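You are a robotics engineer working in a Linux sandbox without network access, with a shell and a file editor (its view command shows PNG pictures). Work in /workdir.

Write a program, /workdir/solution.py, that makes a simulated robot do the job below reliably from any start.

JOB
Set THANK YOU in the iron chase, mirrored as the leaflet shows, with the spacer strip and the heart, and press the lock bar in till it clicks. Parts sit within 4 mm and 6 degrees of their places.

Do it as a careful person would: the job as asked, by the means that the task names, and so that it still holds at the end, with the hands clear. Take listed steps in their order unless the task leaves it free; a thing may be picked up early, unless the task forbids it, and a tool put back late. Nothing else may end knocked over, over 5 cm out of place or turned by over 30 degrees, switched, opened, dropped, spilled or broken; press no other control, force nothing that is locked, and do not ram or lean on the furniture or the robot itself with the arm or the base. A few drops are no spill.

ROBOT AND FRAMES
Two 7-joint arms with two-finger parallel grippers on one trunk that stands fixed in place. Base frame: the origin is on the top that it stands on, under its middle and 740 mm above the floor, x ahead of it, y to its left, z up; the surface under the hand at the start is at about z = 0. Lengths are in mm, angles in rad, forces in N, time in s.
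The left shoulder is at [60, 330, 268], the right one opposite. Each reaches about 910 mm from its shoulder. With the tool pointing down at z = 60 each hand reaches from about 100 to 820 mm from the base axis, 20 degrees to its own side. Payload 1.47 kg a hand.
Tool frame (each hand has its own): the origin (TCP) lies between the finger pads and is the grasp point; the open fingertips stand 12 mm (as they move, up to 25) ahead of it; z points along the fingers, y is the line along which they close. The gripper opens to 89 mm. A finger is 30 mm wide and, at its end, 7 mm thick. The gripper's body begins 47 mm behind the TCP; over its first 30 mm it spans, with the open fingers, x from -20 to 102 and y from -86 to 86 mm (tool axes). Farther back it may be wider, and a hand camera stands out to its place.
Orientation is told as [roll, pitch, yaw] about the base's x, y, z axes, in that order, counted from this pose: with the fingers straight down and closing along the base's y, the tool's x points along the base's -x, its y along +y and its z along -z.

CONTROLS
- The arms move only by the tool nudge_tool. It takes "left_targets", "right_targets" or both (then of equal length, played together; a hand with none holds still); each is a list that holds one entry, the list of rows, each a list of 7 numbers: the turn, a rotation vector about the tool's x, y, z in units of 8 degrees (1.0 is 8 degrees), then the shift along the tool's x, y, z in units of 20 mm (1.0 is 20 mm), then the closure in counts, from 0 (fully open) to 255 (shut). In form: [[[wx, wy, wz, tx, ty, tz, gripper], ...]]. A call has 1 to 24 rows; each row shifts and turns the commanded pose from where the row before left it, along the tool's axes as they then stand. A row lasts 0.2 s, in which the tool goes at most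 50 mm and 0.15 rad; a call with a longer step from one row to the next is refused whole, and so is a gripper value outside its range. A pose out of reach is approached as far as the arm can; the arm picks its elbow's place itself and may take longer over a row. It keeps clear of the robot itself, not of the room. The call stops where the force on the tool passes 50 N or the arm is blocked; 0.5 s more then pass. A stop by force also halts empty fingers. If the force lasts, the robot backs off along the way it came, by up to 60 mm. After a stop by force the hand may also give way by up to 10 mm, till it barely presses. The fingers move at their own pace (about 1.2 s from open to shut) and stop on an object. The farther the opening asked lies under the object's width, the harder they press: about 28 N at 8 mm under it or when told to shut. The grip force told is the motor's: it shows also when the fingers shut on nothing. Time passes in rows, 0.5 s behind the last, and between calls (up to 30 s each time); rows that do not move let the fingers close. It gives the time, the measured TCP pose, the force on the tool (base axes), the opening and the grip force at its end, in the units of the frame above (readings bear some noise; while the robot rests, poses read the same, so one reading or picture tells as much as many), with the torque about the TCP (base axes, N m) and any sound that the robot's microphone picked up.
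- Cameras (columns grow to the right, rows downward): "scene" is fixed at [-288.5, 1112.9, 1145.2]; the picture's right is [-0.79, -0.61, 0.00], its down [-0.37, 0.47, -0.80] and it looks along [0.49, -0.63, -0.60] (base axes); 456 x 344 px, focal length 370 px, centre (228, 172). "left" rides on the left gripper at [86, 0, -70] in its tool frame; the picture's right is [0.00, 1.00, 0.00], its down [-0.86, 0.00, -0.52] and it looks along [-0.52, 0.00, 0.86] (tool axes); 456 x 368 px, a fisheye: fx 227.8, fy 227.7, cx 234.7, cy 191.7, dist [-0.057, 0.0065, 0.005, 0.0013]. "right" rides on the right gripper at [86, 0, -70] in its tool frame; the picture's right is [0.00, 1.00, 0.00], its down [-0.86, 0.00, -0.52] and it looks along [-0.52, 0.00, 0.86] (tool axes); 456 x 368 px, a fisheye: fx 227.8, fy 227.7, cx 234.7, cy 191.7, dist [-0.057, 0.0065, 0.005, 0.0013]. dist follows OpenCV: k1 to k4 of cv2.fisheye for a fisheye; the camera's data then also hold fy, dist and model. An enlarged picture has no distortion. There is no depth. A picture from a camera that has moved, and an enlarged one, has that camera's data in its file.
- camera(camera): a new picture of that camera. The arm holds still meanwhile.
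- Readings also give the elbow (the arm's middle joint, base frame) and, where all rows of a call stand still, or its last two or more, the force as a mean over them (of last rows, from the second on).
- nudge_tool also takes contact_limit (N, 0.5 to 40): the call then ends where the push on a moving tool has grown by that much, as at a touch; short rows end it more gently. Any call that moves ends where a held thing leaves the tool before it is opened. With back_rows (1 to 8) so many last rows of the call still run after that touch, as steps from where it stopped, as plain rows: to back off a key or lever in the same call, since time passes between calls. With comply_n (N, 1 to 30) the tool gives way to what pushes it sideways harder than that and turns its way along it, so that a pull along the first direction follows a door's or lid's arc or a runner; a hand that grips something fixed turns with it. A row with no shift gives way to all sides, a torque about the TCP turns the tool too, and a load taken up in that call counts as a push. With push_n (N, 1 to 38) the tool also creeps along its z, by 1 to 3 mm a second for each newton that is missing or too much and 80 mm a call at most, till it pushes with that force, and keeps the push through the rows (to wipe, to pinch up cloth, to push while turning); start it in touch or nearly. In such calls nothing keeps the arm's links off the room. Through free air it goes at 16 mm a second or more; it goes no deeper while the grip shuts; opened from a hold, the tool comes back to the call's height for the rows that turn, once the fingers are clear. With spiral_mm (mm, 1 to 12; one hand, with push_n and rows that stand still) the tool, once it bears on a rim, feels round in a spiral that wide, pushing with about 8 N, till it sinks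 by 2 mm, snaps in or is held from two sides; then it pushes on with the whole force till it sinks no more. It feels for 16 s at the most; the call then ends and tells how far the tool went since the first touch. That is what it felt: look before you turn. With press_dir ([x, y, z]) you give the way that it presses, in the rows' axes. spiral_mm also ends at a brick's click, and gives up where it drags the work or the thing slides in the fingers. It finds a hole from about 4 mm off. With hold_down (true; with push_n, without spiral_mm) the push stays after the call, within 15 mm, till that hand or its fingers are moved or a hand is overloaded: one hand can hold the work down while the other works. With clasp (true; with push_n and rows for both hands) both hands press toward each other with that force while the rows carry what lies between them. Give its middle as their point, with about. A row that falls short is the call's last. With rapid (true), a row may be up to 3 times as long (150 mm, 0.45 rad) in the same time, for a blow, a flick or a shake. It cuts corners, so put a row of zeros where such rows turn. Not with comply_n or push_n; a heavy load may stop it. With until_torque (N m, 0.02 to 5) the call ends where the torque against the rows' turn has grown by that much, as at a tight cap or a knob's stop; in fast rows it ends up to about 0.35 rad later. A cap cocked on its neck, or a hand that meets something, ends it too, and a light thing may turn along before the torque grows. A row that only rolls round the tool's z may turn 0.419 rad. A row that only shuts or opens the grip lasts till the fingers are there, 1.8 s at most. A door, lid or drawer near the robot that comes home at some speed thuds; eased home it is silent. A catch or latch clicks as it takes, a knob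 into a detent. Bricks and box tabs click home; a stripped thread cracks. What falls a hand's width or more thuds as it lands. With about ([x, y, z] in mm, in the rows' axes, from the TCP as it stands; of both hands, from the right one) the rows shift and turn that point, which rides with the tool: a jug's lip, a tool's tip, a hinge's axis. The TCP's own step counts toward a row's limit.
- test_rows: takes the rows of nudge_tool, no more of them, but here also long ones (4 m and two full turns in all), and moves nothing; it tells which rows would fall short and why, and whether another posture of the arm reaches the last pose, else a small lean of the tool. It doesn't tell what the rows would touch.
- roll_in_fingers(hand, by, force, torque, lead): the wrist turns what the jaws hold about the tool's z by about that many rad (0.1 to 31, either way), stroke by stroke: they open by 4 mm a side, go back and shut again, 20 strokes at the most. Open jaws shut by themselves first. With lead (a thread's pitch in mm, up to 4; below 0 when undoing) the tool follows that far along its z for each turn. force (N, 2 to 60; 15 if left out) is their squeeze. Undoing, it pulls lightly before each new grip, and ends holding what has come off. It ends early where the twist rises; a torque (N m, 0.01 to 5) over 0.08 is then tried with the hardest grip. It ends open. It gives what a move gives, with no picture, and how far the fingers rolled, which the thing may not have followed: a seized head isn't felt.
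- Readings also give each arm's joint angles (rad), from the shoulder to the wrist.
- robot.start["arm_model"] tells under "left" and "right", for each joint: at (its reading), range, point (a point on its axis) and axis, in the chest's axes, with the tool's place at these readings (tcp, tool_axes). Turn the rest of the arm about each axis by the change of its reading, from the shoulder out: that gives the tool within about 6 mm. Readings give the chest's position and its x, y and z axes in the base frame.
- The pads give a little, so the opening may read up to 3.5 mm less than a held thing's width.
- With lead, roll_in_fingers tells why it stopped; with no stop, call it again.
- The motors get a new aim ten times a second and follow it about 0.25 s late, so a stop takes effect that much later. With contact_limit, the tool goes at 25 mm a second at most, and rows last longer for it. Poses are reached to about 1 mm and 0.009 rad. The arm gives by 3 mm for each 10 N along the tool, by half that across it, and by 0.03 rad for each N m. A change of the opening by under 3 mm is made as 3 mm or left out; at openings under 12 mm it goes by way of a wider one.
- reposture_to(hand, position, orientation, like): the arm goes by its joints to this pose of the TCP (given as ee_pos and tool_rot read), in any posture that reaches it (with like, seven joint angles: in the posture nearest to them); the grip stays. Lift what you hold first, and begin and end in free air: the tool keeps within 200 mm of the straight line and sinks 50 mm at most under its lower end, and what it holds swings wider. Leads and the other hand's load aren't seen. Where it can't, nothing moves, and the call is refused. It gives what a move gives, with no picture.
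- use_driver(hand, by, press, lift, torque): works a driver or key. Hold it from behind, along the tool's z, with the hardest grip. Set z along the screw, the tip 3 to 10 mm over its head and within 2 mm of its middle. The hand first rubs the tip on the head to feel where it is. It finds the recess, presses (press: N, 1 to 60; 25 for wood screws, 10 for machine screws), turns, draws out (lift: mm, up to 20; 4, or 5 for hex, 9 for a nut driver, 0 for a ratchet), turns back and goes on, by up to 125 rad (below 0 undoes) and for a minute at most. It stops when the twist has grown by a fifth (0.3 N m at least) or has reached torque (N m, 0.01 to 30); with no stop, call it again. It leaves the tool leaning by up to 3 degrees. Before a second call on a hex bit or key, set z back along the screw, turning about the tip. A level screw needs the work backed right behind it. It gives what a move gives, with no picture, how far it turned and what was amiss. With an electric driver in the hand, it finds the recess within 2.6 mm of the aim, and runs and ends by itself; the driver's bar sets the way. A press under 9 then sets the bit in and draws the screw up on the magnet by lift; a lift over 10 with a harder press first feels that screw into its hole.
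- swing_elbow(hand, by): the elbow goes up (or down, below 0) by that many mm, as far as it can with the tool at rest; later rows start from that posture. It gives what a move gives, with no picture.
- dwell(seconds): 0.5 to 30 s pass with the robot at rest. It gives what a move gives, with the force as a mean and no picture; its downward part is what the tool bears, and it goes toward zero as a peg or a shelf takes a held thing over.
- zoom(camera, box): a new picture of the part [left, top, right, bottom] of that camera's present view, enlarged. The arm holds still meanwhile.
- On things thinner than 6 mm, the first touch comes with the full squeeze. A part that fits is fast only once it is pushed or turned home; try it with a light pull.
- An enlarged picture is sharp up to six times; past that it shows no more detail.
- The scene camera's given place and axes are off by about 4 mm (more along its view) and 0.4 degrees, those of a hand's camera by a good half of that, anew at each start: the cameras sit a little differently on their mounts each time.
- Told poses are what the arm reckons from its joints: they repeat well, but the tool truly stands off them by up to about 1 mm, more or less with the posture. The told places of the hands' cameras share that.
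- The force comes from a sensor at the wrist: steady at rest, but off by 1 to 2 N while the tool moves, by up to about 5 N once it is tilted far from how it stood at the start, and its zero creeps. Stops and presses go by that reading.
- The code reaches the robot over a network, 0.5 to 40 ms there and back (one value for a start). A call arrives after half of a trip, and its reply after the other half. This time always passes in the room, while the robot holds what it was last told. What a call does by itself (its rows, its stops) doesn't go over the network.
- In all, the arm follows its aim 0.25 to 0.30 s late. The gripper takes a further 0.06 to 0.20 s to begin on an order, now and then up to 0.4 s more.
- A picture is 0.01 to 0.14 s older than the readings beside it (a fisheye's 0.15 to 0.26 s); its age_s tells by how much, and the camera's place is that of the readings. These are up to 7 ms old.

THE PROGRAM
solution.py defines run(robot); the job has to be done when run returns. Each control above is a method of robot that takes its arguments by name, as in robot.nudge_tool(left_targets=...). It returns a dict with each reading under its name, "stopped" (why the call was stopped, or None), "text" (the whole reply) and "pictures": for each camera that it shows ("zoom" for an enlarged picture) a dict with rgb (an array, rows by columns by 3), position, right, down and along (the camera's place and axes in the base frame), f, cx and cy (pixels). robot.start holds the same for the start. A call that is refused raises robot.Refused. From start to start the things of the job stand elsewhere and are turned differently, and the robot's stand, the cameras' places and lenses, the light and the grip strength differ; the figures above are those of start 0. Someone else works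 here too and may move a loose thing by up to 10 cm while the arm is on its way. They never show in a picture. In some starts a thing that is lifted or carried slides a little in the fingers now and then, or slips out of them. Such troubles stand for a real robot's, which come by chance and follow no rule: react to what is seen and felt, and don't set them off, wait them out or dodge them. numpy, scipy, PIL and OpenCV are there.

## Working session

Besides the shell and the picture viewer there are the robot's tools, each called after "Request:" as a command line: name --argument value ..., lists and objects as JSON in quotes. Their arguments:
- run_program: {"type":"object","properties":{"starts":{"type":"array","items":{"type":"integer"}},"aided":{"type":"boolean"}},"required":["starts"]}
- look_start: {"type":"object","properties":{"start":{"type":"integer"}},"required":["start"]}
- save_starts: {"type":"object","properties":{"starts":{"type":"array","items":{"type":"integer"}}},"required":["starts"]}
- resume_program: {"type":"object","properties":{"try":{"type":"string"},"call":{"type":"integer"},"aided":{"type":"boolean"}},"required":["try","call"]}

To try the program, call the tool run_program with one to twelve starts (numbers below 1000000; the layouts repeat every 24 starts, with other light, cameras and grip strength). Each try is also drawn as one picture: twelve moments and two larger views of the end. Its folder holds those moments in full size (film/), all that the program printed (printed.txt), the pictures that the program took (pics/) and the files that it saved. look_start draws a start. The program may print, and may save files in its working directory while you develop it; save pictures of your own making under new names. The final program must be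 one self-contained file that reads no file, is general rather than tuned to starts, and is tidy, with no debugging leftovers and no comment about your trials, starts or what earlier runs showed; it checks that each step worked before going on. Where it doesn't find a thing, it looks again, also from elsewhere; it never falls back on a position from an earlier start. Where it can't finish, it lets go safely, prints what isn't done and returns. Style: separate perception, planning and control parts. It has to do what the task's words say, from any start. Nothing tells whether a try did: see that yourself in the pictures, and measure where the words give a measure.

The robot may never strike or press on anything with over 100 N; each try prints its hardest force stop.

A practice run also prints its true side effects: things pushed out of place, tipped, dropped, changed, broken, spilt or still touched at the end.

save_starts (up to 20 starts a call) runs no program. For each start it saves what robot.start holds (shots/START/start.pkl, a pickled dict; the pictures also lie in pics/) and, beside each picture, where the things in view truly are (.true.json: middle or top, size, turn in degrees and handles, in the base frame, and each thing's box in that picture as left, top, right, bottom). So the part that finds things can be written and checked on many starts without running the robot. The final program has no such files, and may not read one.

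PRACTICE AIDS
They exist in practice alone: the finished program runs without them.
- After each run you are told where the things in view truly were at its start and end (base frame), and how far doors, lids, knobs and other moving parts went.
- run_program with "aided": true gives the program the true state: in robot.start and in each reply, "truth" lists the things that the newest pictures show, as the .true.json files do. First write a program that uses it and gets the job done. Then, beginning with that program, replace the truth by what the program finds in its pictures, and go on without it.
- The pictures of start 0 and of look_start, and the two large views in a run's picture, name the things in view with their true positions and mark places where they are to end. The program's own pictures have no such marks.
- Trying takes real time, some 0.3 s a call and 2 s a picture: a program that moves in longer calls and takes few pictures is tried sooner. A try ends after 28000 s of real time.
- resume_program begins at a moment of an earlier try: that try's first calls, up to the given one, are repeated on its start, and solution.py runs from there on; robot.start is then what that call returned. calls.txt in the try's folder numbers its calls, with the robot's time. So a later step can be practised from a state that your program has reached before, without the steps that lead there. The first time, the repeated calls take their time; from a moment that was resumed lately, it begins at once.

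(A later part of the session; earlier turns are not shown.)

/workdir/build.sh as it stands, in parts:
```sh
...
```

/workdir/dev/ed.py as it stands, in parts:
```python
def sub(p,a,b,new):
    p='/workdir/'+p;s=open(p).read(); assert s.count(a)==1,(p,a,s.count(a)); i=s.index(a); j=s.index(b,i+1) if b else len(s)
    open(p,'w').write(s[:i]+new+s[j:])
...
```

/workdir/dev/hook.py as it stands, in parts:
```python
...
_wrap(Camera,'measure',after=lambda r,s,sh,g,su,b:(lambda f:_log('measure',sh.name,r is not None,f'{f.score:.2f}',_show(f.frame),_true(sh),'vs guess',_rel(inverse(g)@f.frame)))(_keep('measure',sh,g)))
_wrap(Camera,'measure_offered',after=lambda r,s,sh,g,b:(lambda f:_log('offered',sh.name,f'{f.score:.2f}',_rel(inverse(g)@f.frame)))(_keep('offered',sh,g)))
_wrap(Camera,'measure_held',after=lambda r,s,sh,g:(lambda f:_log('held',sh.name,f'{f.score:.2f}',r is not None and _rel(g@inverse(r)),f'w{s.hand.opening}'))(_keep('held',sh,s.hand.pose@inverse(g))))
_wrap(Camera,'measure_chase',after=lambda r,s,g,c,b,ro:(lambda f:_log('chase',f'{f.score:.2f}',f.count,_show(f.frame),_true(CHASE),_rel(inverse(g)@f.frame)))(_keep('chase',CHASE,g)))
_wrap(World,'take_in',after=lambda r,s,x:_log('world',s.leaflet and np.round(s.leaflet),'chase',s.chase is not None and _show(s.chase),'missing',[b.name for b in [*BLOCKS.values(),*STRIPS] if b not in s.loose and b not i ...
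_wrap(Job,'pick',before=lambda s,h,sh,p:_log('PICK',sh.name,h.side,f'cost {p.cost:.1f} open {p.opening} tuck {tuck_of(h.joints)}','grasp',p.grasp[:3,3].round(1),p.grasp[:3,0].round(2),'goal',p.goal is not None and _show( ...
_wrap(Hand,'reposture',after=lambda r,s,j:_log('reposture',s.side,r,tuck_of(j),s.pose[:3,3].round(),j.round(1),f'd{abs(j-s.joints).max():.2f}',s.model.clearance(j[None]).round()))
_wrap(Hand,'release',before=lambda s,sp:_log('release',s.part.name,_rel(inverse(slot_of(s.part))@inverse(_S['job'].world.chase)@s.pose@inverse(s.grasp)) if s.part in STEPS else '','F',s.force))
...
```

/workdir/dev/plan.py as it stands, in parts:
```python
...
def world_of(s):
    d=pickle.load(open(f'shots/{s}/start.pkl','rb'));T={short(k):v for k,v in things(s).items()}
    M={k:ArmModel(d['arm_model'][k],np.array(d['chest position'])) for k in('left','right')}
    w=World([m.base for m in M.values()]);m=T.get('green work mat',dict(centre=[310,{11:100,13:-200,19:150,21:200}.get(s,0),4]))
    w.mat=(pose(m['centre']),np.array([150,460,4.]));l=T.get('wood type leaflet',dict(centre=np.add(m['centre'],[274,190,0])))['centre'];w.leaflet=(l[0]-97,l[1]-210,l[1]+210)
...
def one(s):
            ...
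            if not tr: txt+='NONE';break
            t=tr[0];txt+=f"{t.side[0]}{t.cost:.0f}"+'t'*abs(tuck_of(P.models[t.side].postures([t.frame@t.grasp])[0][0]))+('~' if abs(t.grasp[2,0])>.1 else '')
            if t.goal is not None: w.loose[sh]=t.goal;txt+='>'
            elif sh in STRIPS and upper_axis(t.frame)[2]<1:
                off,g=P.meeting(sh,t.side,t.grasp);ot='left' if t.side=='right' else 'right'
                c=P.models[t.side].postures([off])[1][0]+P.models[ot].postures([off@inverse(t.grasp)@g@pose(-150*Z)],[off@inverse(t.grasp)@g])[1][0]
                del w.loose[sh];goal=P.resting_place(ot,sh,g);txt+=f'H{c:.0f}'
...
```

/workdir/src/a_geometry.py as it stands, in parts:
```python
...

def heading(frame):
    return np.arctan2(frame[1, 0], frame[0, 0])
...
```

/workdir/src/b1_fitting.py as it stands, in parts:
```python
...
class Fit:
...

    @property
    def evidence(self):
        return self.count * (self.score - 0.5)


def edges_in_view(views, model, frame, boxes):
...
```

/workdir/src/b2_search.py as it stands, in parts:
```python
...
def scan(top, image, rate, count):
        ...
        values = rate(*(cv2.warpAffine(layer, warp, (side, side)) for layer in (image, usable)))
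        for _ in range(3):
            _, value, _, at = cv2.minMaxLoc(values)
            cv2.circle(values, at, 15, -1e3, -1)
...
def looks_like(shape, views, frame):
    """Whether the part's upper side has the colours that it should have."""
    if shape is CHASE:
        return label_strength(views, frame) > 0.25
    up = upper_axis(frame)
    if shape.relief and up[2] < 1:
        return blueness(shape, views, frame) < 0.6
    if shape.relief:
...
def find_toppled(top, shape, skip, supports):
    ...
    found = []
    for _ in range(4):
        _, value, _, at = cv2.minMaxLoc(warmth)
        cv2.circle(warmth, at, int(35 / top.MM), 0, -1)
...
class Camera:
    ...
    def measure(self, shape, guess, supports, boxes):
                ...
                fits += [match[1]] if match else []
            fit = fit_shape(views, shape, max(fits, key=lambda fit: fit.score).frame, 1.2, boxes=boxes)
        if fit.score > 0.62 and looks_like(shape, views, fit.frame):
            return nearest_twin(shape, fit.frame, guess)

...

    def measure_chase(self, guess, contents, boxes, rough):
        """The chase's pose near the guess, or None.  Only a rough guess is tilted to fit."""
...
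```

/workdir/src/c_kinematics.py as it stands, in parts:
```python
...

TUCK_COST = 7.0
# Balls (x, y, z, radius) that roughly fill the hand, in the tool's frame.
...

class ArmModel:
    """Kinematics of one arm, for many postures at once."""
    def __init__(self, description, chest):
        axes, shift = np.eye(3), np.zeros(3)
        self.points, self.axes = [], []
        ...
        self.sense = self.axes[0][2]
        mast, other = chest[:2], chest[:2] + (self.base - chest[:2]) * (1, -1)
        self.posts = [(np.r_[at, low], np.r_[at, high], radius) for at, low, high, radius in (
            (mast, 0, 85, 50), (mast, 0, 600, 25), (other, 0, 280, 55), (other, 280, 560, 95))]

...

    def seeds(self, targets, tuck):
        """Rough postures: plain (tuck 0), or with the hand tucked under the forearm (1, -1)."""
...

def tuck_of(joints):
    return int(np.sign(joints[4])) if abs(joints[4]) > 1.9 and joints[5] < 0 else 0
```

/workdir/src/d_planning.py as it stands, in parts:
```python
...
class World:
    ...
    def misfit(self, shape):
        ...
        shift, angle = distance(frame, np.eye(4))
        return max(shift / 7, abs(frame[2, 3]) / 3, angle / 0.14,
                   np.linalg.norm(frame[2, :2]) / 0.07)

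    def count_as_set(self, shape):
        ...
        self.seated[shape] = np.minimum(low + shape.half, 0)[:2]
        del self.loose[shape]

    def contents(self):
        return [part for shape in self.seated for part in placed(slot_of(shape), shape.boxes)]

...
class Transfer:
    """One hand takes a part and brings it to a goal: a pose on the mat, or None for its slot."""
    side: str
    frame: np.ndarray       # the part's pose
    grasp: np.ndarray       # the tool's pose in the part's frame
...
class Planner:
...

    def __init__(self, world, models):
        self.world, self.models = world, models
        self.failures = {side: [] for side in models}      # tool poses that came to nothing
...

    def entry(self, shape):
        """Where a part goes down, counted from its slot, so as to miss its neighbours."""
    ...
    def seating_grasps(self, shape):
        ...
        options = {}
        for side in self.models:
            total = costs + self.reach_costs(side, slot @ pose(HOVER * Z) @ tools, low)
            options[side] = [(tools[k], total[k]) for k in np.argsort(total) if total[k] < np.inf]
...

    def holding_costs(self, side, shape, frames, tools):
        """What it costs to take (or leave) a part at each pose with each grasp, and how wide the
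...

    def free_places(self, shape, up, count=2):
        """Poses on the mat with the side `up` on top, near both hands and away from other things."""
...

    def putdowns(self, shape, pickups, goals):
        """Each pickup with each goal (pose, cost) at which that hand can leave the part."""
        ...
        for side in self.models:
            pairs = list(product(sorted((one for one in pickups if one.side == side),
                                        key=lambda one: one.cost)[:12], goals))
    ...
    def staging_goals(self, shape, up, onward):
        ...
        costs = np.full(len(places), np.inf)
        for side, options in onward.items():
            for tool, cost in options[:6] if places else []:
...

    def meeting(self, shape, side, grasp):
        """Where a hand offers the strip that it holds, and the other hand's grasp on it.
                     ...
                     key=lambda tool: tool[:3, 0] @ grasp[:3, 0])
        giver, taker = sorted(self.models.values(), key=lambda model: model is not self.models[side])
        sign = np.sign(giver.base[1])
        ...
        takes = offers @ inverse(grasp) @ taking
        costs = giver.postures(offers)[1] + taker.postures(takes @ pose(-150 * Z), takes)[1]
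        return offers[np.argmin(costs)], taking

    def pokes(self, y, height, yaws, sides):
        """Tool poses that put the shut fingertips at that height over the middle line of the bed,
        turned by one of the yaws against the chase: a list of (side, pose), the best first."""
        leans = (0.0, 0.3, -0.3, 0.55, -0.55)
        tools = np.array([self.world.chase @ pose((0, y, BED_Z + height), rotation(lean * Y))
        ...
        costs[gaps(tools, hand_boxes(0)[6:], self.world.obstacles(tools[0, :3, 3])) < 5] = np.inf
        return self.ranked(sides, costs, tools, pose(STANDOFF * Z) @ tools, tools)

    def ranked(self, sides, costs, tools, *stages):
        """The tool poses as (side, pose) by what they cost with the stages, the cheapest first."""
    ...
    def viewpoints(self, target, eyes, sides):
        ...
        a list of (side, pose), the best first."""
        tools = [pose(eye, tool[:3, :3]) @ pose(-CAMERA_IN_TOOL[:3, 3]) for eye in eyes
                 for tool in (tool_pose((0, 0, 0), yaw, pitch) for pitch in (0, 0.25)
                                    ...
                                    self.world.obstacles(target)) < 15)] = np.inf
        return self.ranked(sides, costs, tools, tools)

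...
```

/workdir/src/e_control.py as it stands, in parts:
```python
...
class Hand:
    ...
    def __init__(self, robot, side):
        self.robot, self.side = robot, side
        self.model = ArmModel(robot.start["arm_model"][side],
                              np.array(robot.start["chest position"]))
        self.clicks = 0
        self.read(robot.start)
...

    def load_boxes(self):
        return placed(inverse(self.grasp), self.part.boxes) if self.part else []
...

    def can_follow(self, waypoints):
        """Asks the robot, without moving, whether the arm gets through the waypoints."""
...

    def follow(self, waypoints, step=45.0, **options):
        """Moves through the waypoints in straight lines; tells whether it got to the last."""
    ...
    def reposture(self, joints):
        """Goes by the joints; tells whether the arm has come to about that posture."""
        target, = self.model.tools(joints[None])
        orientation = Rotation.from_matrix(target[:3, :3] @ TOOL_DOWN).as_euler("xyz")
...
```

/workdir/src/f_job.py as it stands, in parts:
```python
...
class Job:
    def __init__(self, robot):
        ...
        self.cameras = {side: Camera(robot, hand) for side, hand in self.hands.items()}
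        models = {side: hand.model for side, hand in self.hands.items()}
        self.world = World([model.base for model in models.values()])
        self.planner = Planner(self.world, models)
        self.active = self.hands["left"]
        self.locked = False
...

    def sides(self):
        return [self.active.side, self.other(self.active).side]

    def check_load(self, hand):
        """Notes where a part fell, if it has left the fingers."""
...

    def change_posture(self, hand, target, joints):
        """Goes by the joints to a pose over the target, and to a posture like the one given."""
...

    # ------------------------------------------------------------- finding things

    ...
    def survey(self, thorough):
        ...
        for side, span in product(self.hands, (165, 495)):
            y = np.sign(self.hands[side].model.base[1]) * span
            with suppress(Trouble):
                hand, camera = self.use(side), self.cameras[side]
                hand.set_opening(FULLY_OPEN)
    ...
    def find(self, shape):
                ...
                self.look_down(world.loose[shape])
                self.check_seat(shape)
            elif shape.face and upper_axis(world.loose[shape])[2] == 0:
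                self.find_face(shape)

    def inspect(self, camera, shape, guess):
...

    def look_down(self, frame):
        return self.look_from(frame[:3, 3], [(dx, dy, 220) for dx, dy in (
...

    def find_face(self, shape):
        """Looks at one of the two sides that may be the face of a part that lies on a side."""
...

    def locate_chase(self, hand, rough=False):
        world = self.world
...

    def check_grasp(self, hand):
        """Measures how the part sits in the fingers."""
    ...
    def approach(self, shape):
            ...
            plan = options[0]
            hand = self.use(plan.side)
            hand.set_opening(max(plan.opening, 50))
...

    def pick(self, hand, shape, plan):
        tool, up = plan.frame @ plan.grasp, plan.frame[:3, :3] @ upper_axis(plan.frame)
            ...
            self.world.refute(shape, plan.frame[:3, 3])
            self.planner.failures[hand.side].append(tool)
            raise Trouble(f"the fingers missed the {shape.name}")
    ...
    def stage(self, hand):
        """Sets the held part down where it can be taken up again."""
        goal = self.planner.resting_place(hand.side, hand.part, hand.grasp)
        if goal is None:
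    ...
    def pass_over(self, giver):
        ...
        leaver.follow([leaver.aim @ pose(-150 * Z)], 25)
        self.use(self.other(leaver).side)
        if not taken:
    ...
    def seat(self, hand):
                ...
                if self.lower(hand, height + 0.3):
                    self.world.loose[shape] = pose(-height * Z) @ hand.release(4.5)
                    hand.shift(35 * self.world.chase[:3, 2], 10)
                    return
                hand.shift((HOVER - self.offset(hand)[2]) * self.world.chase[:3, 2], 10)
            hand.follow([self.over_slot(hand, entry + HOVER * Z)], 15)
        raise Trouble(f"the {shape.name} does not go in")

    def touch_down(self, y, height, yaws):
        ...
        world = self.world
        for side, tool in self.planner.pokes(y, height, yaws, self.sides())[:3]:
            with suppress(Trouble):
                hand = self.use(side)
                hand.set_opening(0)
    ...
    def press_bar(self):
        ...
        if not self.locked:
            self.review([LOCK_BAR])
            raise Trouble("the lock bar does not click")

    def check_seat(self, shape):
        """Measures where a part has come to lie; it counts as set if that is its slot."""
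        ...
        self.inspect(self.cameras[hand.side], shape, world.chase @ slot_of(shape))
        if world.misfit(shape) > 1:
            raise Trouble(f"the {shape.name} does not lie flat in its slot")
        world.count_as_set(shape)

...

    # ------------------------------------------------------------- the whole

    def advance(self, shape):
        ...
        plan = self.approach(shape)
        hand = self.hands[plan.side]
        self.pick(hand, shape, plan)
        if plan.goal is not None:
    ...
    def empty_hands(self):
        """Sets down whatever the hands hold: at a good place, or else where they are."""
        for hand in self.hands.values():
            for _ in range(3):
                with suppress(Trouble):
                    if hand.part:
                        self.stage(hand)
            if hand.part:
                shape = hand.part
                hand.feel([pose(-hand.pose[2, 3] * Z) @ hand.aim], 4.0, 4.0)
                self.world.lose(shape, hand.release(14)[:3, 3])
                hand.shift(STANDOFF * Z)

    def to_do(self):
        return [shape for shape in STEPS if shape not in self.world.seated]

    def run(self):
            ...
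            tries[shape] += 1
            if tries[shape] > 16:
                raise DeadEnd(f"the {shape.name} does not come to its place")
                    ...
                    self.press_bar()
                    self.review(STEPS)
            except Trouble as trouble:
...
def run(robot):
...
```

```bash
cd /workdir/dev; cat > e3.py <<'EOF'
from ed import *
# ---------- kinematics
sub(C,'''class ArmModel:''','''        axes, shift = np.eye(3)''','''def tuck_of(joints):
    return int(np.sign(joints[4])) * int(abs(joints[4]) > np.pi / 2)


class Arm:
    """Kinematics of one arm, for many postures at once.

    With `tuck` 1 or -1 its wrist is turned over, one way or the other.  That brings the hand in
    under the forearm, where it reaches close to the arm's own column.
    """

    def __init__(self, start, side, tuck):
        self.side, self.tuck = side, tuck
        description, chest = start["arm_model"][side], np.array(start["chest position"])
''')
rep(C,'''        mast, other = chest''','''        self.outward = 1.27 * np.sign(self.base[1])     # the azimuth at which it is out of the way
        mast, other = chest''')
rep(C,"(other, 0, 280, 55), (other, 280, 560, 95))]","(other, 0, 280, 75), (other, 280, 560, 115))]")
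sub(C,'''    def seeds(self''',None,'''    def seeds(self, targets):
        """Rough postures for the targets."""
        azimuth, tuck = self.polar(targets[:, :3, 3])[1], self.tuck
        seed = ([1.1 * tuck, -0.25, -0.9 * tuck, 2.8, 2.7 * tuck, -0.5, 0.55 * tuck] if tuck
                else [0, 0, 0, 2.0, 0, 1.0, np.pi])
        seeds = np.tile(seed, (len(targets), 1))
        seeds[:, 0] += self.sense * azimuth
        seeds[:, 6] = wrap(seeds[:, 6] + self.sense * (azimuth - tool_yaw(targets)))
        return seeds

    def strain(self, joints, margin):
        """What it costs to come near the joints' limits and the rest of the robot."""
        cost = (12 * np.clip(0.25 - margin, 0, 1) + 3 * np.clip(0.7 - joints[:, 3], 0, 1)
                + 0.4 * np.clip(8 - self.clearance(joints), 0, None))
        if not self.tuck:
            cost += 2 * np.clip(abs(joints[:, 2]) - 0.3, 0, 2)
            cost += 3 * np.clip(abs(joints[:, 6]) - 2.6, 0, 1)
        return np.where((margin < 0.1) | (joints[:, 3] < 0.4), np.inf, cost)

    def costs(self, *stages):
        """What it costs to reach each target of the first stage and to go on from there to its
        targets of the later stages (infinite: out of reach)."""
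        stages = np.array(stages)
        rows = self.polar(stages[..., :3, 3])[0].max(0) < (420 if self.tuck else 860)
        costs = np.where(rows, 0.0, np.inf)
        joints = self.seeds(stages[0, rows])
        for k, targets in enumerate(stages[:, rows] if rows.any() else []):
            joints, margin = self.solve(targets, joints, 14 if k else 30)
            costs[rows] = np.maximum(costs[rows], self.strain(joints, margin))
        return costs + TUCK_COST * abs(self.tuck)

    def aside(self, radius, height, yaw):
        """A tool pose out of the way on the arm's own side; the yaw counts from its azimuth."""
        return tool_pose((*self.base, height) + radius * rotation(self.outward * Z)[:, 0],
                         self.outward + yaw)

    def turnover(self, joints):
        """Postures that lead from one at the arm's side, with a straight wrist, to this tuck."""
        goal = self.aside(300, 180, 0 if self.tuck else np.pi)[None]
        (last,), _ = self.solve(goal, self.seeds(goal))
        return [np.array([self.sense * self.outward, -0.5, 0, 2.6, roll, 0, spin])
                for roll, _, spin in np.linspace(joints[4:], last[4:], 4)] + [last]
''')
rep(C,"TUCK_COST = 7.0","TUCK_COST = 3.5")
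rep(A,'''def heading(frame):''','''def tool_yaw(frames):
    return np.arctan2(-frames[..., 0, 1], frames[..., 1, 1])


def heading(frame):''')
# ---------- planning
rep(D,"    side: str\n","    arm: Arm\n")
sub(D,'''    def __init__(self, world, models):''','''    def entry(''','''    def __init__(self, world, arms):
        self.world, self.arms = world, arms
        self.failures = {arm: [] for arm in arms}       # tool poses that came to nothing

    def reach_costs(self, arm, *stages):
        """What it costs to take the tool through its poses of the stages, one after the other."""
        costs, last = arm.costs(*stages), np.array(stages[-1])
        for tool in self.failures[arm]:
            costs += 8 * ((np.linalg.norm(last[:, :3, 3] - tool[:3, 3], axis=1) < 25)
                          & (abs(last[:, :3, :3] - tool[:3, :3]).max((1, 2)) < 0.15))
        return costs

''')
sub(D,'''        for side in self.models:
            total''','''    def holding_costs''','''        for arm in self.arms:
            total = costs + self.reach_costs(arm, slot @ pose(HOVER * Z) @ tools, low)
            options[arm] = [(tools[k], total[k]) for k in np.argsort(total) if total[k] < np.inf]
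        return options

''')
s=open('/workdir/'+D).read()
i=s.index('    def holding_costs');j=s.index('    def meeting(')
t=s[i:j].replace('one.side == side','one.arm is arm').replace('self.models','self.arms')
import re
t=re.sub(r'(?<![a-z_`] )(?<!that )(?<!the )\bside\b(?! `)(?! up)(?!\) @)(?! in \(up)','arm',t)
t=t.replace('for side in self.arms','for arm in self.arms').replace('for side, options','for arm, options')
open('/workdir/'+D,'w').write(s[:i]+t+s[j:])
rep(D,"        return {arm: options for arm in self.arms}","        return {arm: [] if arm.tuck and shape in STRIPS else options for arm in self.arms}")
rep(D,"    def meeting(self, shape, side, grasp):","    def meeting(self, shape, side, grasp):")
rep(D,"        giver, taker = sorted(self.models.values(), key=lambda model: model is not self.models[side])","        giver, taker = sorted((arm for arm in self.arms if not arm.tuck),\n                              key=lambda arm: arm.side != side)")
rep(D,"giver.postures(offers)[1] + taker.postures(takes @ pose(-150 * Z), takes)[1]","(self.reach_costs(giver, offers)\n                 + self.reach_costs(taker, takes @ pose(-150 * Z), takes))")
rep(D,'''    def pokes(self, y, height, yaws, sides):''','''    def stops(self, shape, plan):
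        """The tool's poses at the end of a transfer: where it arrives and where it goes then."""
        if plan.goal is not None:
            return [pose(45 * Z) @ plan.goal @ plan.grasp, plan.goal @ plan.grasp]
        if upper_axis(plan.frame)[2] < 1:
            return [self.meeting(shape, plan.arm.side, plan.grasp)[0]]
        return [self.world.chase @ pose(self.entry(shape) + height * Z) @ slot_of(shape) @ plan.grasp
                for height in (HOVER, 6.0)]

    def pokes(self, y, height, yaws, busy):''')
rep(D,"a list of (side, pose), the best first.\"\"\"\n        leans","a list of (arm, pose), the best first.\"\"\"\n        leans")
rep(D,"self.ranked(sides, costs, tools, pose(STANDOFF","self.ranked(busy, costs, tools, pose(STANDOFF")
sub(D,'''    def ranked(''','''        tools = [pose(eye''','''    def ranked(self, busy, costs, tools, *stages):
        """The tool poses as (arm, pose), the cheapest first; the `busy` arm is preferred."""
        found = [(cost + 0.6 * (arm is not busy), arm, tool) for arm in self.arms
                 for cost, tool in zip(costs + self.reach_costs(arm, *stages), tools)]
        return [(arm, tool) for cost, arm, tool in sorted(found, key=lambda one: one[0])
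                if cost < np.inf]

    def viewpoints(self, target, eyes, busy):
        """Tool poses that put a camera at one of the eyes with the target in plain sight:
        a list of (arm, pose), the best first."""
''')
sub(D,'''        return self.ranked(sides, costs, tools, tools)''',None,'''        return self.ranked(busy, costs, tools, tools)

    def routes(self, arm, start, roll, end, boxes, carried):
        """Series of waypoints round the arm's column, as low as is clear for the boxes on the tool.

        The tool may spin either way, as far as the last joint, now at `roll`, allows.
        """
        (r0, a0), (r1, a1) = arm.polar(start[:3, 3]), arm.polar(end[:3, 3])
        tilts = [rotation_vector(rotation(-tool_yaw(frame) * Z) @ frame[:3, :3] @ TOOL_DOWN)
                 for frame in (start, end)]
        obstacles = grown([TABLE], 36) + self.world.leaflet_boxes() + self.world.things(carried)
        farthest = max(start[0, 3], end[0, 3], 380)
        centring = a1 - a0 + arm.sense * roll
        off = wrap(tool_yaw(end) - tool_yaw(start) - centring)
        for spin in centring + np.array([off, off - 2 * np.pi * np.sign(off)][:1 + (abs(off) > 2)]):
            count = int(max(np.linalg.norm(end[:3, 3] - start[:3, 3]) / 30, abs(spin) / 0.12)) + 2
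            way = []
            for t in np.linspace(0, 1, count):
                x, y = arm.base + (r0 + t * (r1 - r0)) * rotation((a0 + t * (a1 - a0)) * Z)[:2, 0]
                way.append(pose((min(x, farthest), y, start[2, 3] + t * (end[2, 3] - start[2, 3])),
                                rotation((tool_yaw(start) + t * spin) * Z)
                                @ rotation(tilts[0] + t * (tilts[1] - tilts[0])) @ TOOL_DOWN))
            for height in (0, 80, 95, 110, 130, 160, 200, 260, 330):
                lifted = [raised(frame, height) for frame in way]
                if gaps(lifted, boxes, obstacles).min() > 8:
                    break
            yield lifted + [end]
''')
# ---------- control
sub(E,'''        self.model = ArmModel(''','''        self.clicks = 0''','''        self.arms = {tuck: Arm(robot.start, side, tuck) for tuck in (0, 1, -1)}
''')
rep(E,'''    def load_boxes(self):''','''    @property
    def arm(self):
        return self.arms[tuck_of(self.joints)]

    def load_boxes(self):''')
sub(E,'''    def can_follow(''','''    def follow(''','''    def can_follow(self, before, route, after):
        """Asks the robot, without moving, whether the arm gets through all these waypoints."""
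        chosen = np.unique(np.linspace(0, len(route) - 2, 17).round().astype(int))
        rows = self.rows([*before, *(route[k] for k in chosen), route[-1], *after], 1000.0, 4.0)
        return "fall short" not in self.robot.test_rows(**{self.side + "_targets": [rows]})["text"]

''')
rep(E,"self.model.tools(joints[None])","self.arm.tools(joints[None])")
# ---------- job
sub(F,'''        models = {side''','''        self.active =''','''        self.world = World([hand.arm.base for hand in self.hands.values()])
        self.planner = Planner(self.world, [arm for hand in self.hands.values()
                                            for arm in hand.arms.values()])
''')
sub(F,'''    def sides(self):''','''    def check_load''','')
sub(F,'''    def change_posture(''','''    # ------------------------------------------------------------- finding''','''    def way(self, hand, before, stops, boxes, carried):
        """A route to the first stop that the arm can take after the poses `before`, and from
        which it can go on to the other stops."""
        for route in self.planner.routes(hand.arm, [hand.aim, *before][-1], hand.joints[6],
                                         stops[0], boxes, carried):
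            if hand.can_follow(before, route, stops[1:]):
                return route
        self.planner.failures[hand.arm].append(stops[-1])
        raise Trouble("the arm does not get there")

    def travel(self, hand, *stops):
        """Brings the tool to the first of the stops."""
        arrived = hand.follow(self.way(hand, [], stops, hand.boxes(), hand.part))
        self.check_load(hand)
        if not arrived:
            self.planner.failures[hand.arm].append(stops[-1])
            raise Trouble("the arm was held up")

    def go_aside(self, hand, radius, height):
        """Swings the hand out to its own side, if it can without spinning the tool."""
        yaw = tool_yaw(hand.aim) - hand.arm.polar(hand.aim[:3, 3])[1]
        for rise, spin in product((0, 40), (0, 1.5, -1.5, np.pi)):
            with suppress(Trouble):
                if rise and not spin:
                    hand.shift(rise * Z + 40 * X)
                return self.travel(hand, hand.arm.aside(radius, height, yaw + spin))
        raise Trouble("the arm does not get out of the way")

    def change_tuck(self, hand, tuck):
        if hand.arm.tuck != tuck:
            self.go_aside(hand, 300, 180)
            if not all(map(hand.reposture, hand.arms[tuck].turnover(hand.joints))):
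                raise Trouble("the wrist does not turn over")

    def park(self, hand):
        self.change_tuck(hand, 0)
        if distance(hand.pose, hand.arm.aside(480, 340, 0))[0] > 30:
            self.go_aside(hand, 480, 340)

    def use(self, arm):
        """Makes room for the arm and turns its wrist as needed; gives its hand."""
        self.active = self.hands[arm.side]
        self.park(self.other(self.active))
        self.change_tuck(self.active, arm.tuck)
        return self.active

    def go_to_look(self, target, eyes):
        """Brings a camera to one of the eyes; gives that camera, or None."""
        for arm, tool in self.planner.viewpoints(target, eyes, self.active.arm)[:10]:
            with suppress(Trouble):
                self.use(arm).set_opening(FULLY_OPEN)
                self.travel(self.active, tool)
                return self.cameras[arm.side]

''')
rep(F,"np.sign(self.hands[side].model.base[1])","np.sign(self.hands[side].arm.base[1])")
rep(F,"hand, camera = self.use(side), self.cameras[side]","hand, camera = self.use(self.hands[side].arms[0]), self.cameras[side]")
sub(F,'''            hand = self.use(plan.side)''','''    def pick(''','''            hand, tool = self.use(plan.arm), plan.frame @ plan.grasp
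            hand.set_opening(max(plan.opening, 50))
            self.travel(hand, standoff(plan.frame, plan.grasp), tool)
            self.planner.failures[plan.arm].append(tool)
            self.inspect(self.cameras[hand.side], shape, plan.frame)
            self.planner.failures[plan.arm].pop()
            frame = world.loose[shape]
            shift, angle = distance(frame, plan.frame)
            still = self.planner.pickups(plan.arm, shape, frame, [(plan.grasp, 0.0)])
            if still and shift < 12 and angle < 0.2:
                plan, tool = replace(still[0], goal=plan.goal), frame @ plan.grasp
                self.way(hand, [tool, pose(45 * Z) @ tool], self.planner.stops(shape, plan),
                         hand.boxes() + placed(inverse(plan.grasp), shape.boxes), shape)
                return plan
        raise Trouble(f"the {shape.name} does not stay in place")

''')
rep(F,"self.planner.failures[hand.side].append(tool)","self.planner.failures[plan.arm].append(tool)")
rep(F,"self.planner.resting_place(hand.side,","self.planner.resting_place(hand.arm,")
rep(F,"        self.use(self.other(leaver).side)","        self.use(self.other(leaver).arm)")
rep(F,'''        for side, tool in self.planner.pokes(y, height, yaws, self.sides())[:3]:
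            with suppress(Trouble):
                hand = self.use(side)''','''        for arm, tool in self.planner.pokes(y, height, yaws, self.active.arm)[:10]:
            with suppress(Trouble):
                hand = self.use(arm)''')
rep(F,"        hand = self.hands[plan.side]\n","        hand = self.active\n")
rep(H,"s.model.clearance","s.arm.clearance")
EOF
python3 e3.py; sed -n '/def holding_costs/,/def meeting/p' ../src/d_planning.py | grep -n -E "side|arm" | cut -c1-130
```

```text
1:    def holding_costs(self, arm, shape, frames, tools):
5:        costs = self.reach_costs(arm, [standoff(*pair) for pair in zip(frames, tools)], low)
16:    def pickups(self, arm, shape, frame, options):
20:        costs, openings = self.holding_costs(arm, shape, [frame] * len(options),
22:        return [Transfer(arm, frame, tool, opening, cost + more)
26:        """Poses on the mat with the side `up` on top, near both hands and away from other things."""
43:        for arm in self.arms:
44:            pairs = list(product(sorted((one for one in pickups if one.arm is arm),
47:                costs, _ = self.holding_costs(arm, shape, [goal for _, (goal, _) in pairs],
53:    def resting_place(self, arm, shape, grasp):
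58:        found = self.putdowns(shape, [Transfer(arm, None, grasp, 0.0, 0.0)], goals)
62:        """For each hand, the grasps that bring a part on from lying with that side up.
77:                           [lying(shape, side) @ tool for side in (up, next_up(up))],
79:        return {arm: [] if arm.tuck and shape in STRIPS else options for arm in self.arms}
85:        for arm, options in onward.items():
87:                costs = np.minimum(costs, cost + self.holding_costs(arm, shape, places,
97:        found = [one for arm in self.arms for twin in twins
98:                 for one in self.pickups(arm, shape, twin, onward[arm])]
108:            pickups = [one for arm in self.arms
109:                       for one in self.pickups(arm, shape, frame, options)]
113:    def meeting(self, shape, side, grasp):
```

```bash
cd /workdir/dev; cat > e4.py <<'EOF'
from ed import *
rep(D,"(abs(off) > 2)","(abs(off) > 2.3)")
sub(D,'''    def free_places(''','''    def putdowns(''','''    def free_places(self, shape, up):
        """Poses on the mat with the side `up` on top, between the arms and away from other things."""
        middle, half = self.world.mat
        spots = np.array(list(product(range(250, 480, 25), range(-300, 301, 25))))
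        others = (self.world.things(shape) + self.world.leaflet_boxes()
                  + [(place, shape.half + 20) for place in self.world.blocked])
        places = []
        for angle in np.arange(8) * np.pi / 4:
            frames = np.array([pose((*spot, MAT_TOP), rotation(angle * Z))
                               for spot in spots]) @ lying(shape, up)
            corners = (inverse(middle) @ frames @ np.c_[CORNERS * shape.half, np.ones(8)].T)[:, :2]
            free = np.flatnonzero((abs(corners).max(2) < half[:2] - 12).all(1)
                                  & (gaps(frames, shape.boxes, others) > 28))
            places += list(frames[list({free[np.hypot(*((spots[free] - near) * (2, 1)).T).argmin()]
                                        for near in ((370, 0), (340, 130), (340, -130)) if len(free)})])
        return places

''')
sub(B2,'''    def measure_chase(''',None,'''    def measure_chase(self, guess, contents, boxes, from_above):
        """The chase's pose near the guess, or None.

        Only from above does enough of it show to tell its height and tilt.
        """
        views = self.close_views(CHASE, guess, (10, 10, 0))
        boxes = boxes + self.own_boxes() + grown(placed(guess, contents), 1.5)
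        if from_above:
            level = pose((*guess[:2, 3], MAT_TOP + CHASE.half[2]), rotation(heading(guess) * Z))
            options = dict(boxes=boxes, slack=(5, 5, 4, 0.05, 0.05, 0.1))
            fit = fit_shape(views, CHASE, guess, 3.5, **options)
            if fit.score < 0.75:
                guesses = spread(guess, 5, (-3, 3)) + spread(level, 5, (0, -MAT_TOP))
                fit = best_fit(views, CHASE, guesses, 3.5, **options)
            fit = best_fit(views, CHASE, spread(fit.frame, 1.2), 1.5, **options)
            return fit.frame if fit.score > 0.6 else None
        fit = fit_shape(views, CHASE, guess, boxes=boxes, slack=(0.3, 0.3, 0.2, 3e-4, 3e-4, 0.006))
        moved = best_fit(views, CHASE, spread(guess, 2.0), 2.5, boxes=boxes,
                         slack=(2, 2, 0.15, 3e-4, 3e-4, 0.05))
        fit = moved if moved.score > fit.score + 0.12 else fit
        return fit.frame if fit.score > 0.5 and distance(fit.frame, guess)[0] < 4 else None
''')
rep(B2,'''            fit = fit_shape(views, shape, max(fits, key=lambda fit: fit.score).frame, 1.2, boxes=boxes)
''','''            fit = fit_shape(views, shape, max(fits, key=lambda fit: fit.score).frame, 1.2,
                            boxes=boxes, slack=(10, 10, 10, 0.01, 0.01, 0.5))
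''')
rep(D,'''        return max(shift / 7, abs(frame[2, 3]) / 3, angle / 0.14,
                   np.linalg.norm(frame[2, :2]) / 0.07)''','''        return max(shift / 10, abs(frame[2, 3]) / 3.5, angle / 0.2,
                   np.linalg.norm(frame[2, :2]) / 0.1)''')
sub(F,'''            if shape is CHASE:
                self.locate_chase(self.look_down''','''            elif shape.face and''','''            if shape is CHASE:
                self.look_at_chase()
            elif world.misfit(shape) < 2:
                self.check_seats([shape])
''')
sub(F,'''    def look_down(''','''    def find_face(''','')
sub(F,'''    def locate_chase(''','''    def check_grasp(''','''    def locate_chase(self, hand, from_above=False):
        """Measures the chase from where the hand stands."""
        world = self.world
        boxes = grown(placed(hand.pose, hand.load_boxes()) + world.loose_boxes(), 1.5)
        frame = self.cameras[hand.side].measure_chase(world.chase, world.contents(), boxes, from_above)
        if frame is None:
            world.glimpsed.add(CHASE)
            if from_above:
                world.refute(CHASE, world.chase[:3, 3])
            raise Trouble("the chase is not where it was")
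        world.chase = frame

    def look_at_chase(self):
        camera = self.look_from(self.world.chase[:3, 3], [(dx, dy, 200) for dx, dy in (
            (0, 0), (50, 0), (-50, 0), (0, 50), (0, -50), (100, 0))])
        self.locate_chase(camera.hand, from_above=True)
        return camera

''')
sub(F,'''    def check_seat(''','''    # ------------------------------------------------------------- the whole''','''    def check_seats(self, shapes):
        """Looks from above where parts have come to lie; each counts as set if that is its slot."""
        world, camera = self.world, self.look_at_chase()
        for shape in shapes:
            world.seated.pop(shape, None)
            self.inspect(camera, shape, world.chase @ slot_of(shape))
            if world.misfit(shape) > 1:
                raise Trouble(f"the {shape.name} does not lie flat in its slot")
            world.count_as_set(shape)

''')
rep(F,'''            self.check_seat(shape)
            if shape is STEPS[-2]:
                self.review(STEPS[:-2])
''','''            self.check_seats(STEPS[-2::-1] if shape is STEPS[-2] else [shape])
''')
rep(F,"self.review([LOCK_BAR])","self.check_seats([LOCK_BAR])")
rep(F,"self.review(STEPS)","self.check_seats(STEPS)")
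rep(F,'''        raise Trouble(f"the {shape.name} does not go in")''','''        self.world.glimpsed.add(CHASE)
        raise Trouble(f"the {shape.name} does not go in")''')
rep(F,'''        for _ in range(4):
            self.check_grasp(hand)''','''        for _ in range(3):
            self.check_grasp(hand)''')
rep(F,'''                    self.world.loose[shape] = pose(-height * Z) @ hand.release(4.5)
''','''                    self.world.loose[shape] = pose(-height * Z) @ hand.release(4.5)
                    self.world.glimpsed.add(shape)
''')
rep(D,'''        del self.loose[shape]

''','''        del self.loose[shape]
        self.glimpsed.discard(shape)

''')
rep(F,'''            if world.misfit(shape) > 1:
                raise''','''            if world.misfit(shape) > 1:
                world.glimpsed.discard(shape)
                raise''')
sub(F,'''        for hand in self.hands.values():
            for _ in range(3):''','''    def to_do(''','''        for hand in self.hands.values():
            for _ in range(8):
                with suppress(Trouble):
                    if hand.part:
                        self.stage(hand)
            if hand.part:
                hand.feel([pose(-hand.pose[2, 3] * Z) @ hand.aim], 4.0, 4.0)
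                if hand.part.corners(hand.part_pose())[:, 2].min() > 40:
                    raise DeadEnd(f"there is no safe place to let go of the {hand.part.name}")
                self.world.lose(hand.part, hand.release(14)[:3, 3])
                hand.shift(STANDOFF * Z)

''')
rep(F,"if tries[shape] > 16:","if tries[shape] > 24:")
rep(F,'''    job.empty_hands()
    for hand in job.hands.values():
        with suppress(Trouble):
            job.park(hand)''','''    with suppress(DeadEnd):
        job.empty_hands()
        for hand in job.hands.values():
            with suppress(Trouble):
                job.park(hand)''')
rep(H,"f'cost {p.cost:.1f} open","f'open")
rep(H,"_wrap(Camera,'measure_offered'","""_wrap(Planner,'transfers',after=lambda r,s,sh:r and _log(' plan',sh.name,r[0].arm.side,r[0].arm.tuck,f'{r[0].cost:.1f}',r[0].goal is not None and _show(r[0].goal)))
_wrap(Camera,'measure_offered'""")
rep(H,"lambda r,s,g,c,b,ro:(lambda f:_log('chase',f'{f.score:.2f}',f.count,_show(f.frame),_true(CHASE),_rel(inverse(g)@f.frame)))","lambda r,s,g,c,b,ro:(lambda f:_log('chase','above' if ro else 'hover',f'{f.score:.2f}',r is not None and _show(r),_true(CHASE),_rel(inverse(g)@(f.frame if r is None else r))))")
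s=open('plan.py').read()
s=s.replace("M={k:ArmModel(d['arm_model'][k],np.array(d['chest position'])) for k in('left','right')}","M=[Arm(d,k,t) for k in('left','right') for t in(0,1,-1)]").replace("[m.base for m in M.values()]","[m.base for m in M[::3]]")
s=s.replace("""f"{t.side[0]}{t.cost:.0f}"+'t'*abs(tuck_of(P.models[t.side].postures([t.frame@t.grasp])[0][0]))""","""f"{t.arm.side[0]}{t.cost:.0f}"+'t'*abs(t.arm.tuck)""")
s=s.replace("P.meeting(sh,t.side,t.grasp);ot='left' if t.side=='right' else 'right'","P.meeting(sh,t.arm.side,t.grasp);ot=P.arms[0 if t.arm.side=='right' else 3]").replace("P.models[t.side].postures([off])[1][0]+P.models[ot].postures(","t.arm.costs([off])[0]+ot.costs(").replace("@g])[1][0]","@g])[0]")
open('plan.py','w').write(s)
EOF
python3 e4.py; cd ..; ./build.sh dev; time python3 dev/plan.py | sed -E 's/ [A-Za-z]+:[lr][0-4]~?\b//g; s/~ / /g'
```

```text
2409 solution.py
0 10s A:l5~ lo:l2H0r1
1 11s N:r6~>r1 lo:l2H0l1
2 11s A:r9 K:l5 sp:l12>l2H0r0 U:? lo:l3H1r1
3 10s lo:l2H0l1
4 8s U:? lo:l2H0r1
5 8s~
6 8s T:r5~~~~ Y:r6 O:r5~~ lo:l2H0r6~
7 13s A:r6~>l1~~ lo:l2H0l1
8 10s A:r5 lo:l10>l2H0l1
9 10s~ O:l5 lo:l2H0l1
10 10s K:l11t~ lo:l2H0l1
11 12s N:r5~ U:l7~>l1 lo:l2H1l1
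12 10s T:l5 K:l16t~~ lo:l2H0r1
13 11s~ A:r10~>r3 N:r6~ Y:r5~ U:r6~ lo:l2H0r5~
14 11s U:r6 lo:l8>l2H0l1
15 10s T:l8~>r1 N:?~~ lo:l2H0l1
16 10s Y:l19t~>l1 U:? lo:l2H0r1
17 9s~~~ lo:l2H0r1
18 10s Y:l8~>r1 lo:l2H0r1
19 11s T:l6 N:r6~>l1 O:l5 U:? lo:l2H0l1
20 10s A:l12~>l1~ lo:l2H0l1
21 10s T:l13~>r4~~ K:l5 Y:l5~ lo:l2H0r1
22 11s T:r9~>l1 lo:l2H0l1
23 10s~ lo:l2H0l1
real	2m4.139s
user	4m0.161s
sys	0m1.309s
```

```bash
cd /workdir/dev; cat > st.py <<'EOF'
from lib import *
SH={**BLOCKS,'spacer':SPACER,'lock bar':LOCK_BAR,'chase':CHASE}
def state(run,n):
    S=pickle.load(open(glob.glob(f'/workdir/runs/{run}')[0]+'/states.pkl','rb'));st=[s for s in S if s['n']>=n][0]
    arms=[Arm(st['start'],k,t) for k in('left','right') for t in(0,1,-1)];w=World([a.base for a in arms[::3]]);un=lambda d:{SH[k]:v for k,v in d.items()}
    w.mat,w.leaflet,w.chase=st['mat'],st['leaflet'],st['chase'];w.loose,w.seated,w.lost=un(st['loose']),un(st['seated']),un(st['lost'])
    return w,Planner(w,arms),st
EOF
cat > t23.py <<'EOF'
from st import *
w,P,st=state('019_start2',250)
F=w.loose[SPACER];print(show(F),F[:3,:3],show(w.mat[0]),w.mat[1],st['truth']['spacer'],st['truth'].get('green work mat'))
print(gaps([F],SPACER.boxes,[w.mat]),[(k.name,gaps([F],SPACER.boxes,placed(v,k.boxes)).round()) for k,v in w.loose.items()])
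print(len(P.transfers(SPACER)))
EOF
python3 t23.py; cd ..; dev/lg.sh 019_start2 'spacer|K' 170 | head -12
```

```text
(189.7,474.1,4.5 y92.8 T90.0) [[-0.05  0.    1.  ]
 [ 1.   -0.    0.05]
 [ 0.    1.   -0.  ]] (358.8,148.7,4.0 y0.2 T0.0) [149.58 458.95   4.  ] {'name': 'spacer strip', 'centre': [191.0, 474.0, 5.0], 'size': [140.0, 9.0, 18.0], 'yaw': 93.0, 'tilt': 90, 'foot_top_z': [0.0, 9.0]} {'name': 'green work mat', 'centre': [360.0, 150.0, 4.0], 'size': [920.0, 300.0, 8.0], 'yaw': -90.0, 'tilt': 0, 'foot_top_z': [0.0, 8.0]}
[6.45] [('Y', array([252.])), ('O', array([216.])), ('spacer', array([-9.])), ('E', array([37.])), ('U', array([531.])), ('L', array([75.])), ('heart', array([436.]))]
64
#103 167s PICK T left cost 0.0 open 56.0 tuck 0 grasp [ 2. 0. 25.2] [1. 0. 0.] goal False
#131 211s PICK H right cost 0.0 open 56.0 tuck 0 grasp [-5. 0. 25.2] [-1. 0. 0.] goal False
#154 245s PICK A right cost 0.0 open 56.0 tuck 0 grasp [ 4.1 0. 24.9] [ 0.85 0. -0.52] goal False
#178 278s PICK N right cost 0.0 open 56.0 tuck 0 grasp [-5. 0. 25.2] [-1. 0. 0.] goal False
#199 305s PICK N right cost 0.0 open 56.0 tuck 0 grasp [-5. 0. 25.2] [-1. 0. 0.] goal False
#218 328s STATE K
#226 344s measure K True 0.94 (335.1,421.9,17.6 y162.7 T0.3) true(335,421,18.4 y163 T0) vs guess [-2.89 -2.89 6.27 r[-8.3 6.9 0.2]]
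#226 344s PICK K left cost 7.0 open 56.0 tuck 0 grasp [ 6.8 0. 25.9] [ 0.96 0. -0.3 ] goal False
#234 359s held K 0.85 [-1.54 -0.31 -0.98 r[ 0.1 -4.3 0.1]] w42.0
#245 373s release K [-0.25 0.26 9.65 r[-0.3 0.4 0.1]] F [ 0.5 -0.1 0.6]
#249 377s measure K False 0.82 (243.2,194.3,25.3 y-94.5 T5.7) true(243,193,25.4 y-95 T6) vs guess [-0.79 -1.23 0.87 r[-0.2 -0.1 0.4]]
#249 377s Again: the K is not where it was.
```

```bash
cd /workdir; ls; wc -l src/*.py dev/hook.py; cat build.sh; ls runs | tail -12
```

```text
base.py
build.sh
dev
kin0.py
log.txt
m1.png
mont.py
pics
runs
shots
solution.py
src
start0
summ.py
summ.txt
   256 src/a_geometry.py
   287 src/b1_fitting.py
   526 src/b2_search.py
   146 src/c_kinematics.py
   459 src/d_planning.py
   131 src/e_control.py
   490 src/f_job.py
   114 dev/hook.py
  2409 total
#!/bin/bash
cd /workdir; cat src/*.py > solution.py; [ "$1" = final ] || cat dev/hook.py >> solution.py; [ -n "$2" ] && cat "$2" >> solution.py; python3 -c "import ast;ast.parse(open('solution.py').read())"; python3 -m pyflakes solution.py 2>/dev/null | head; wc -l solution.py
017_start1
017_start2
017_start3
017_start6
018_start13
018_start6
019_start1
019_start13
019_start19
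019_start2
019_start3
019_start6
```

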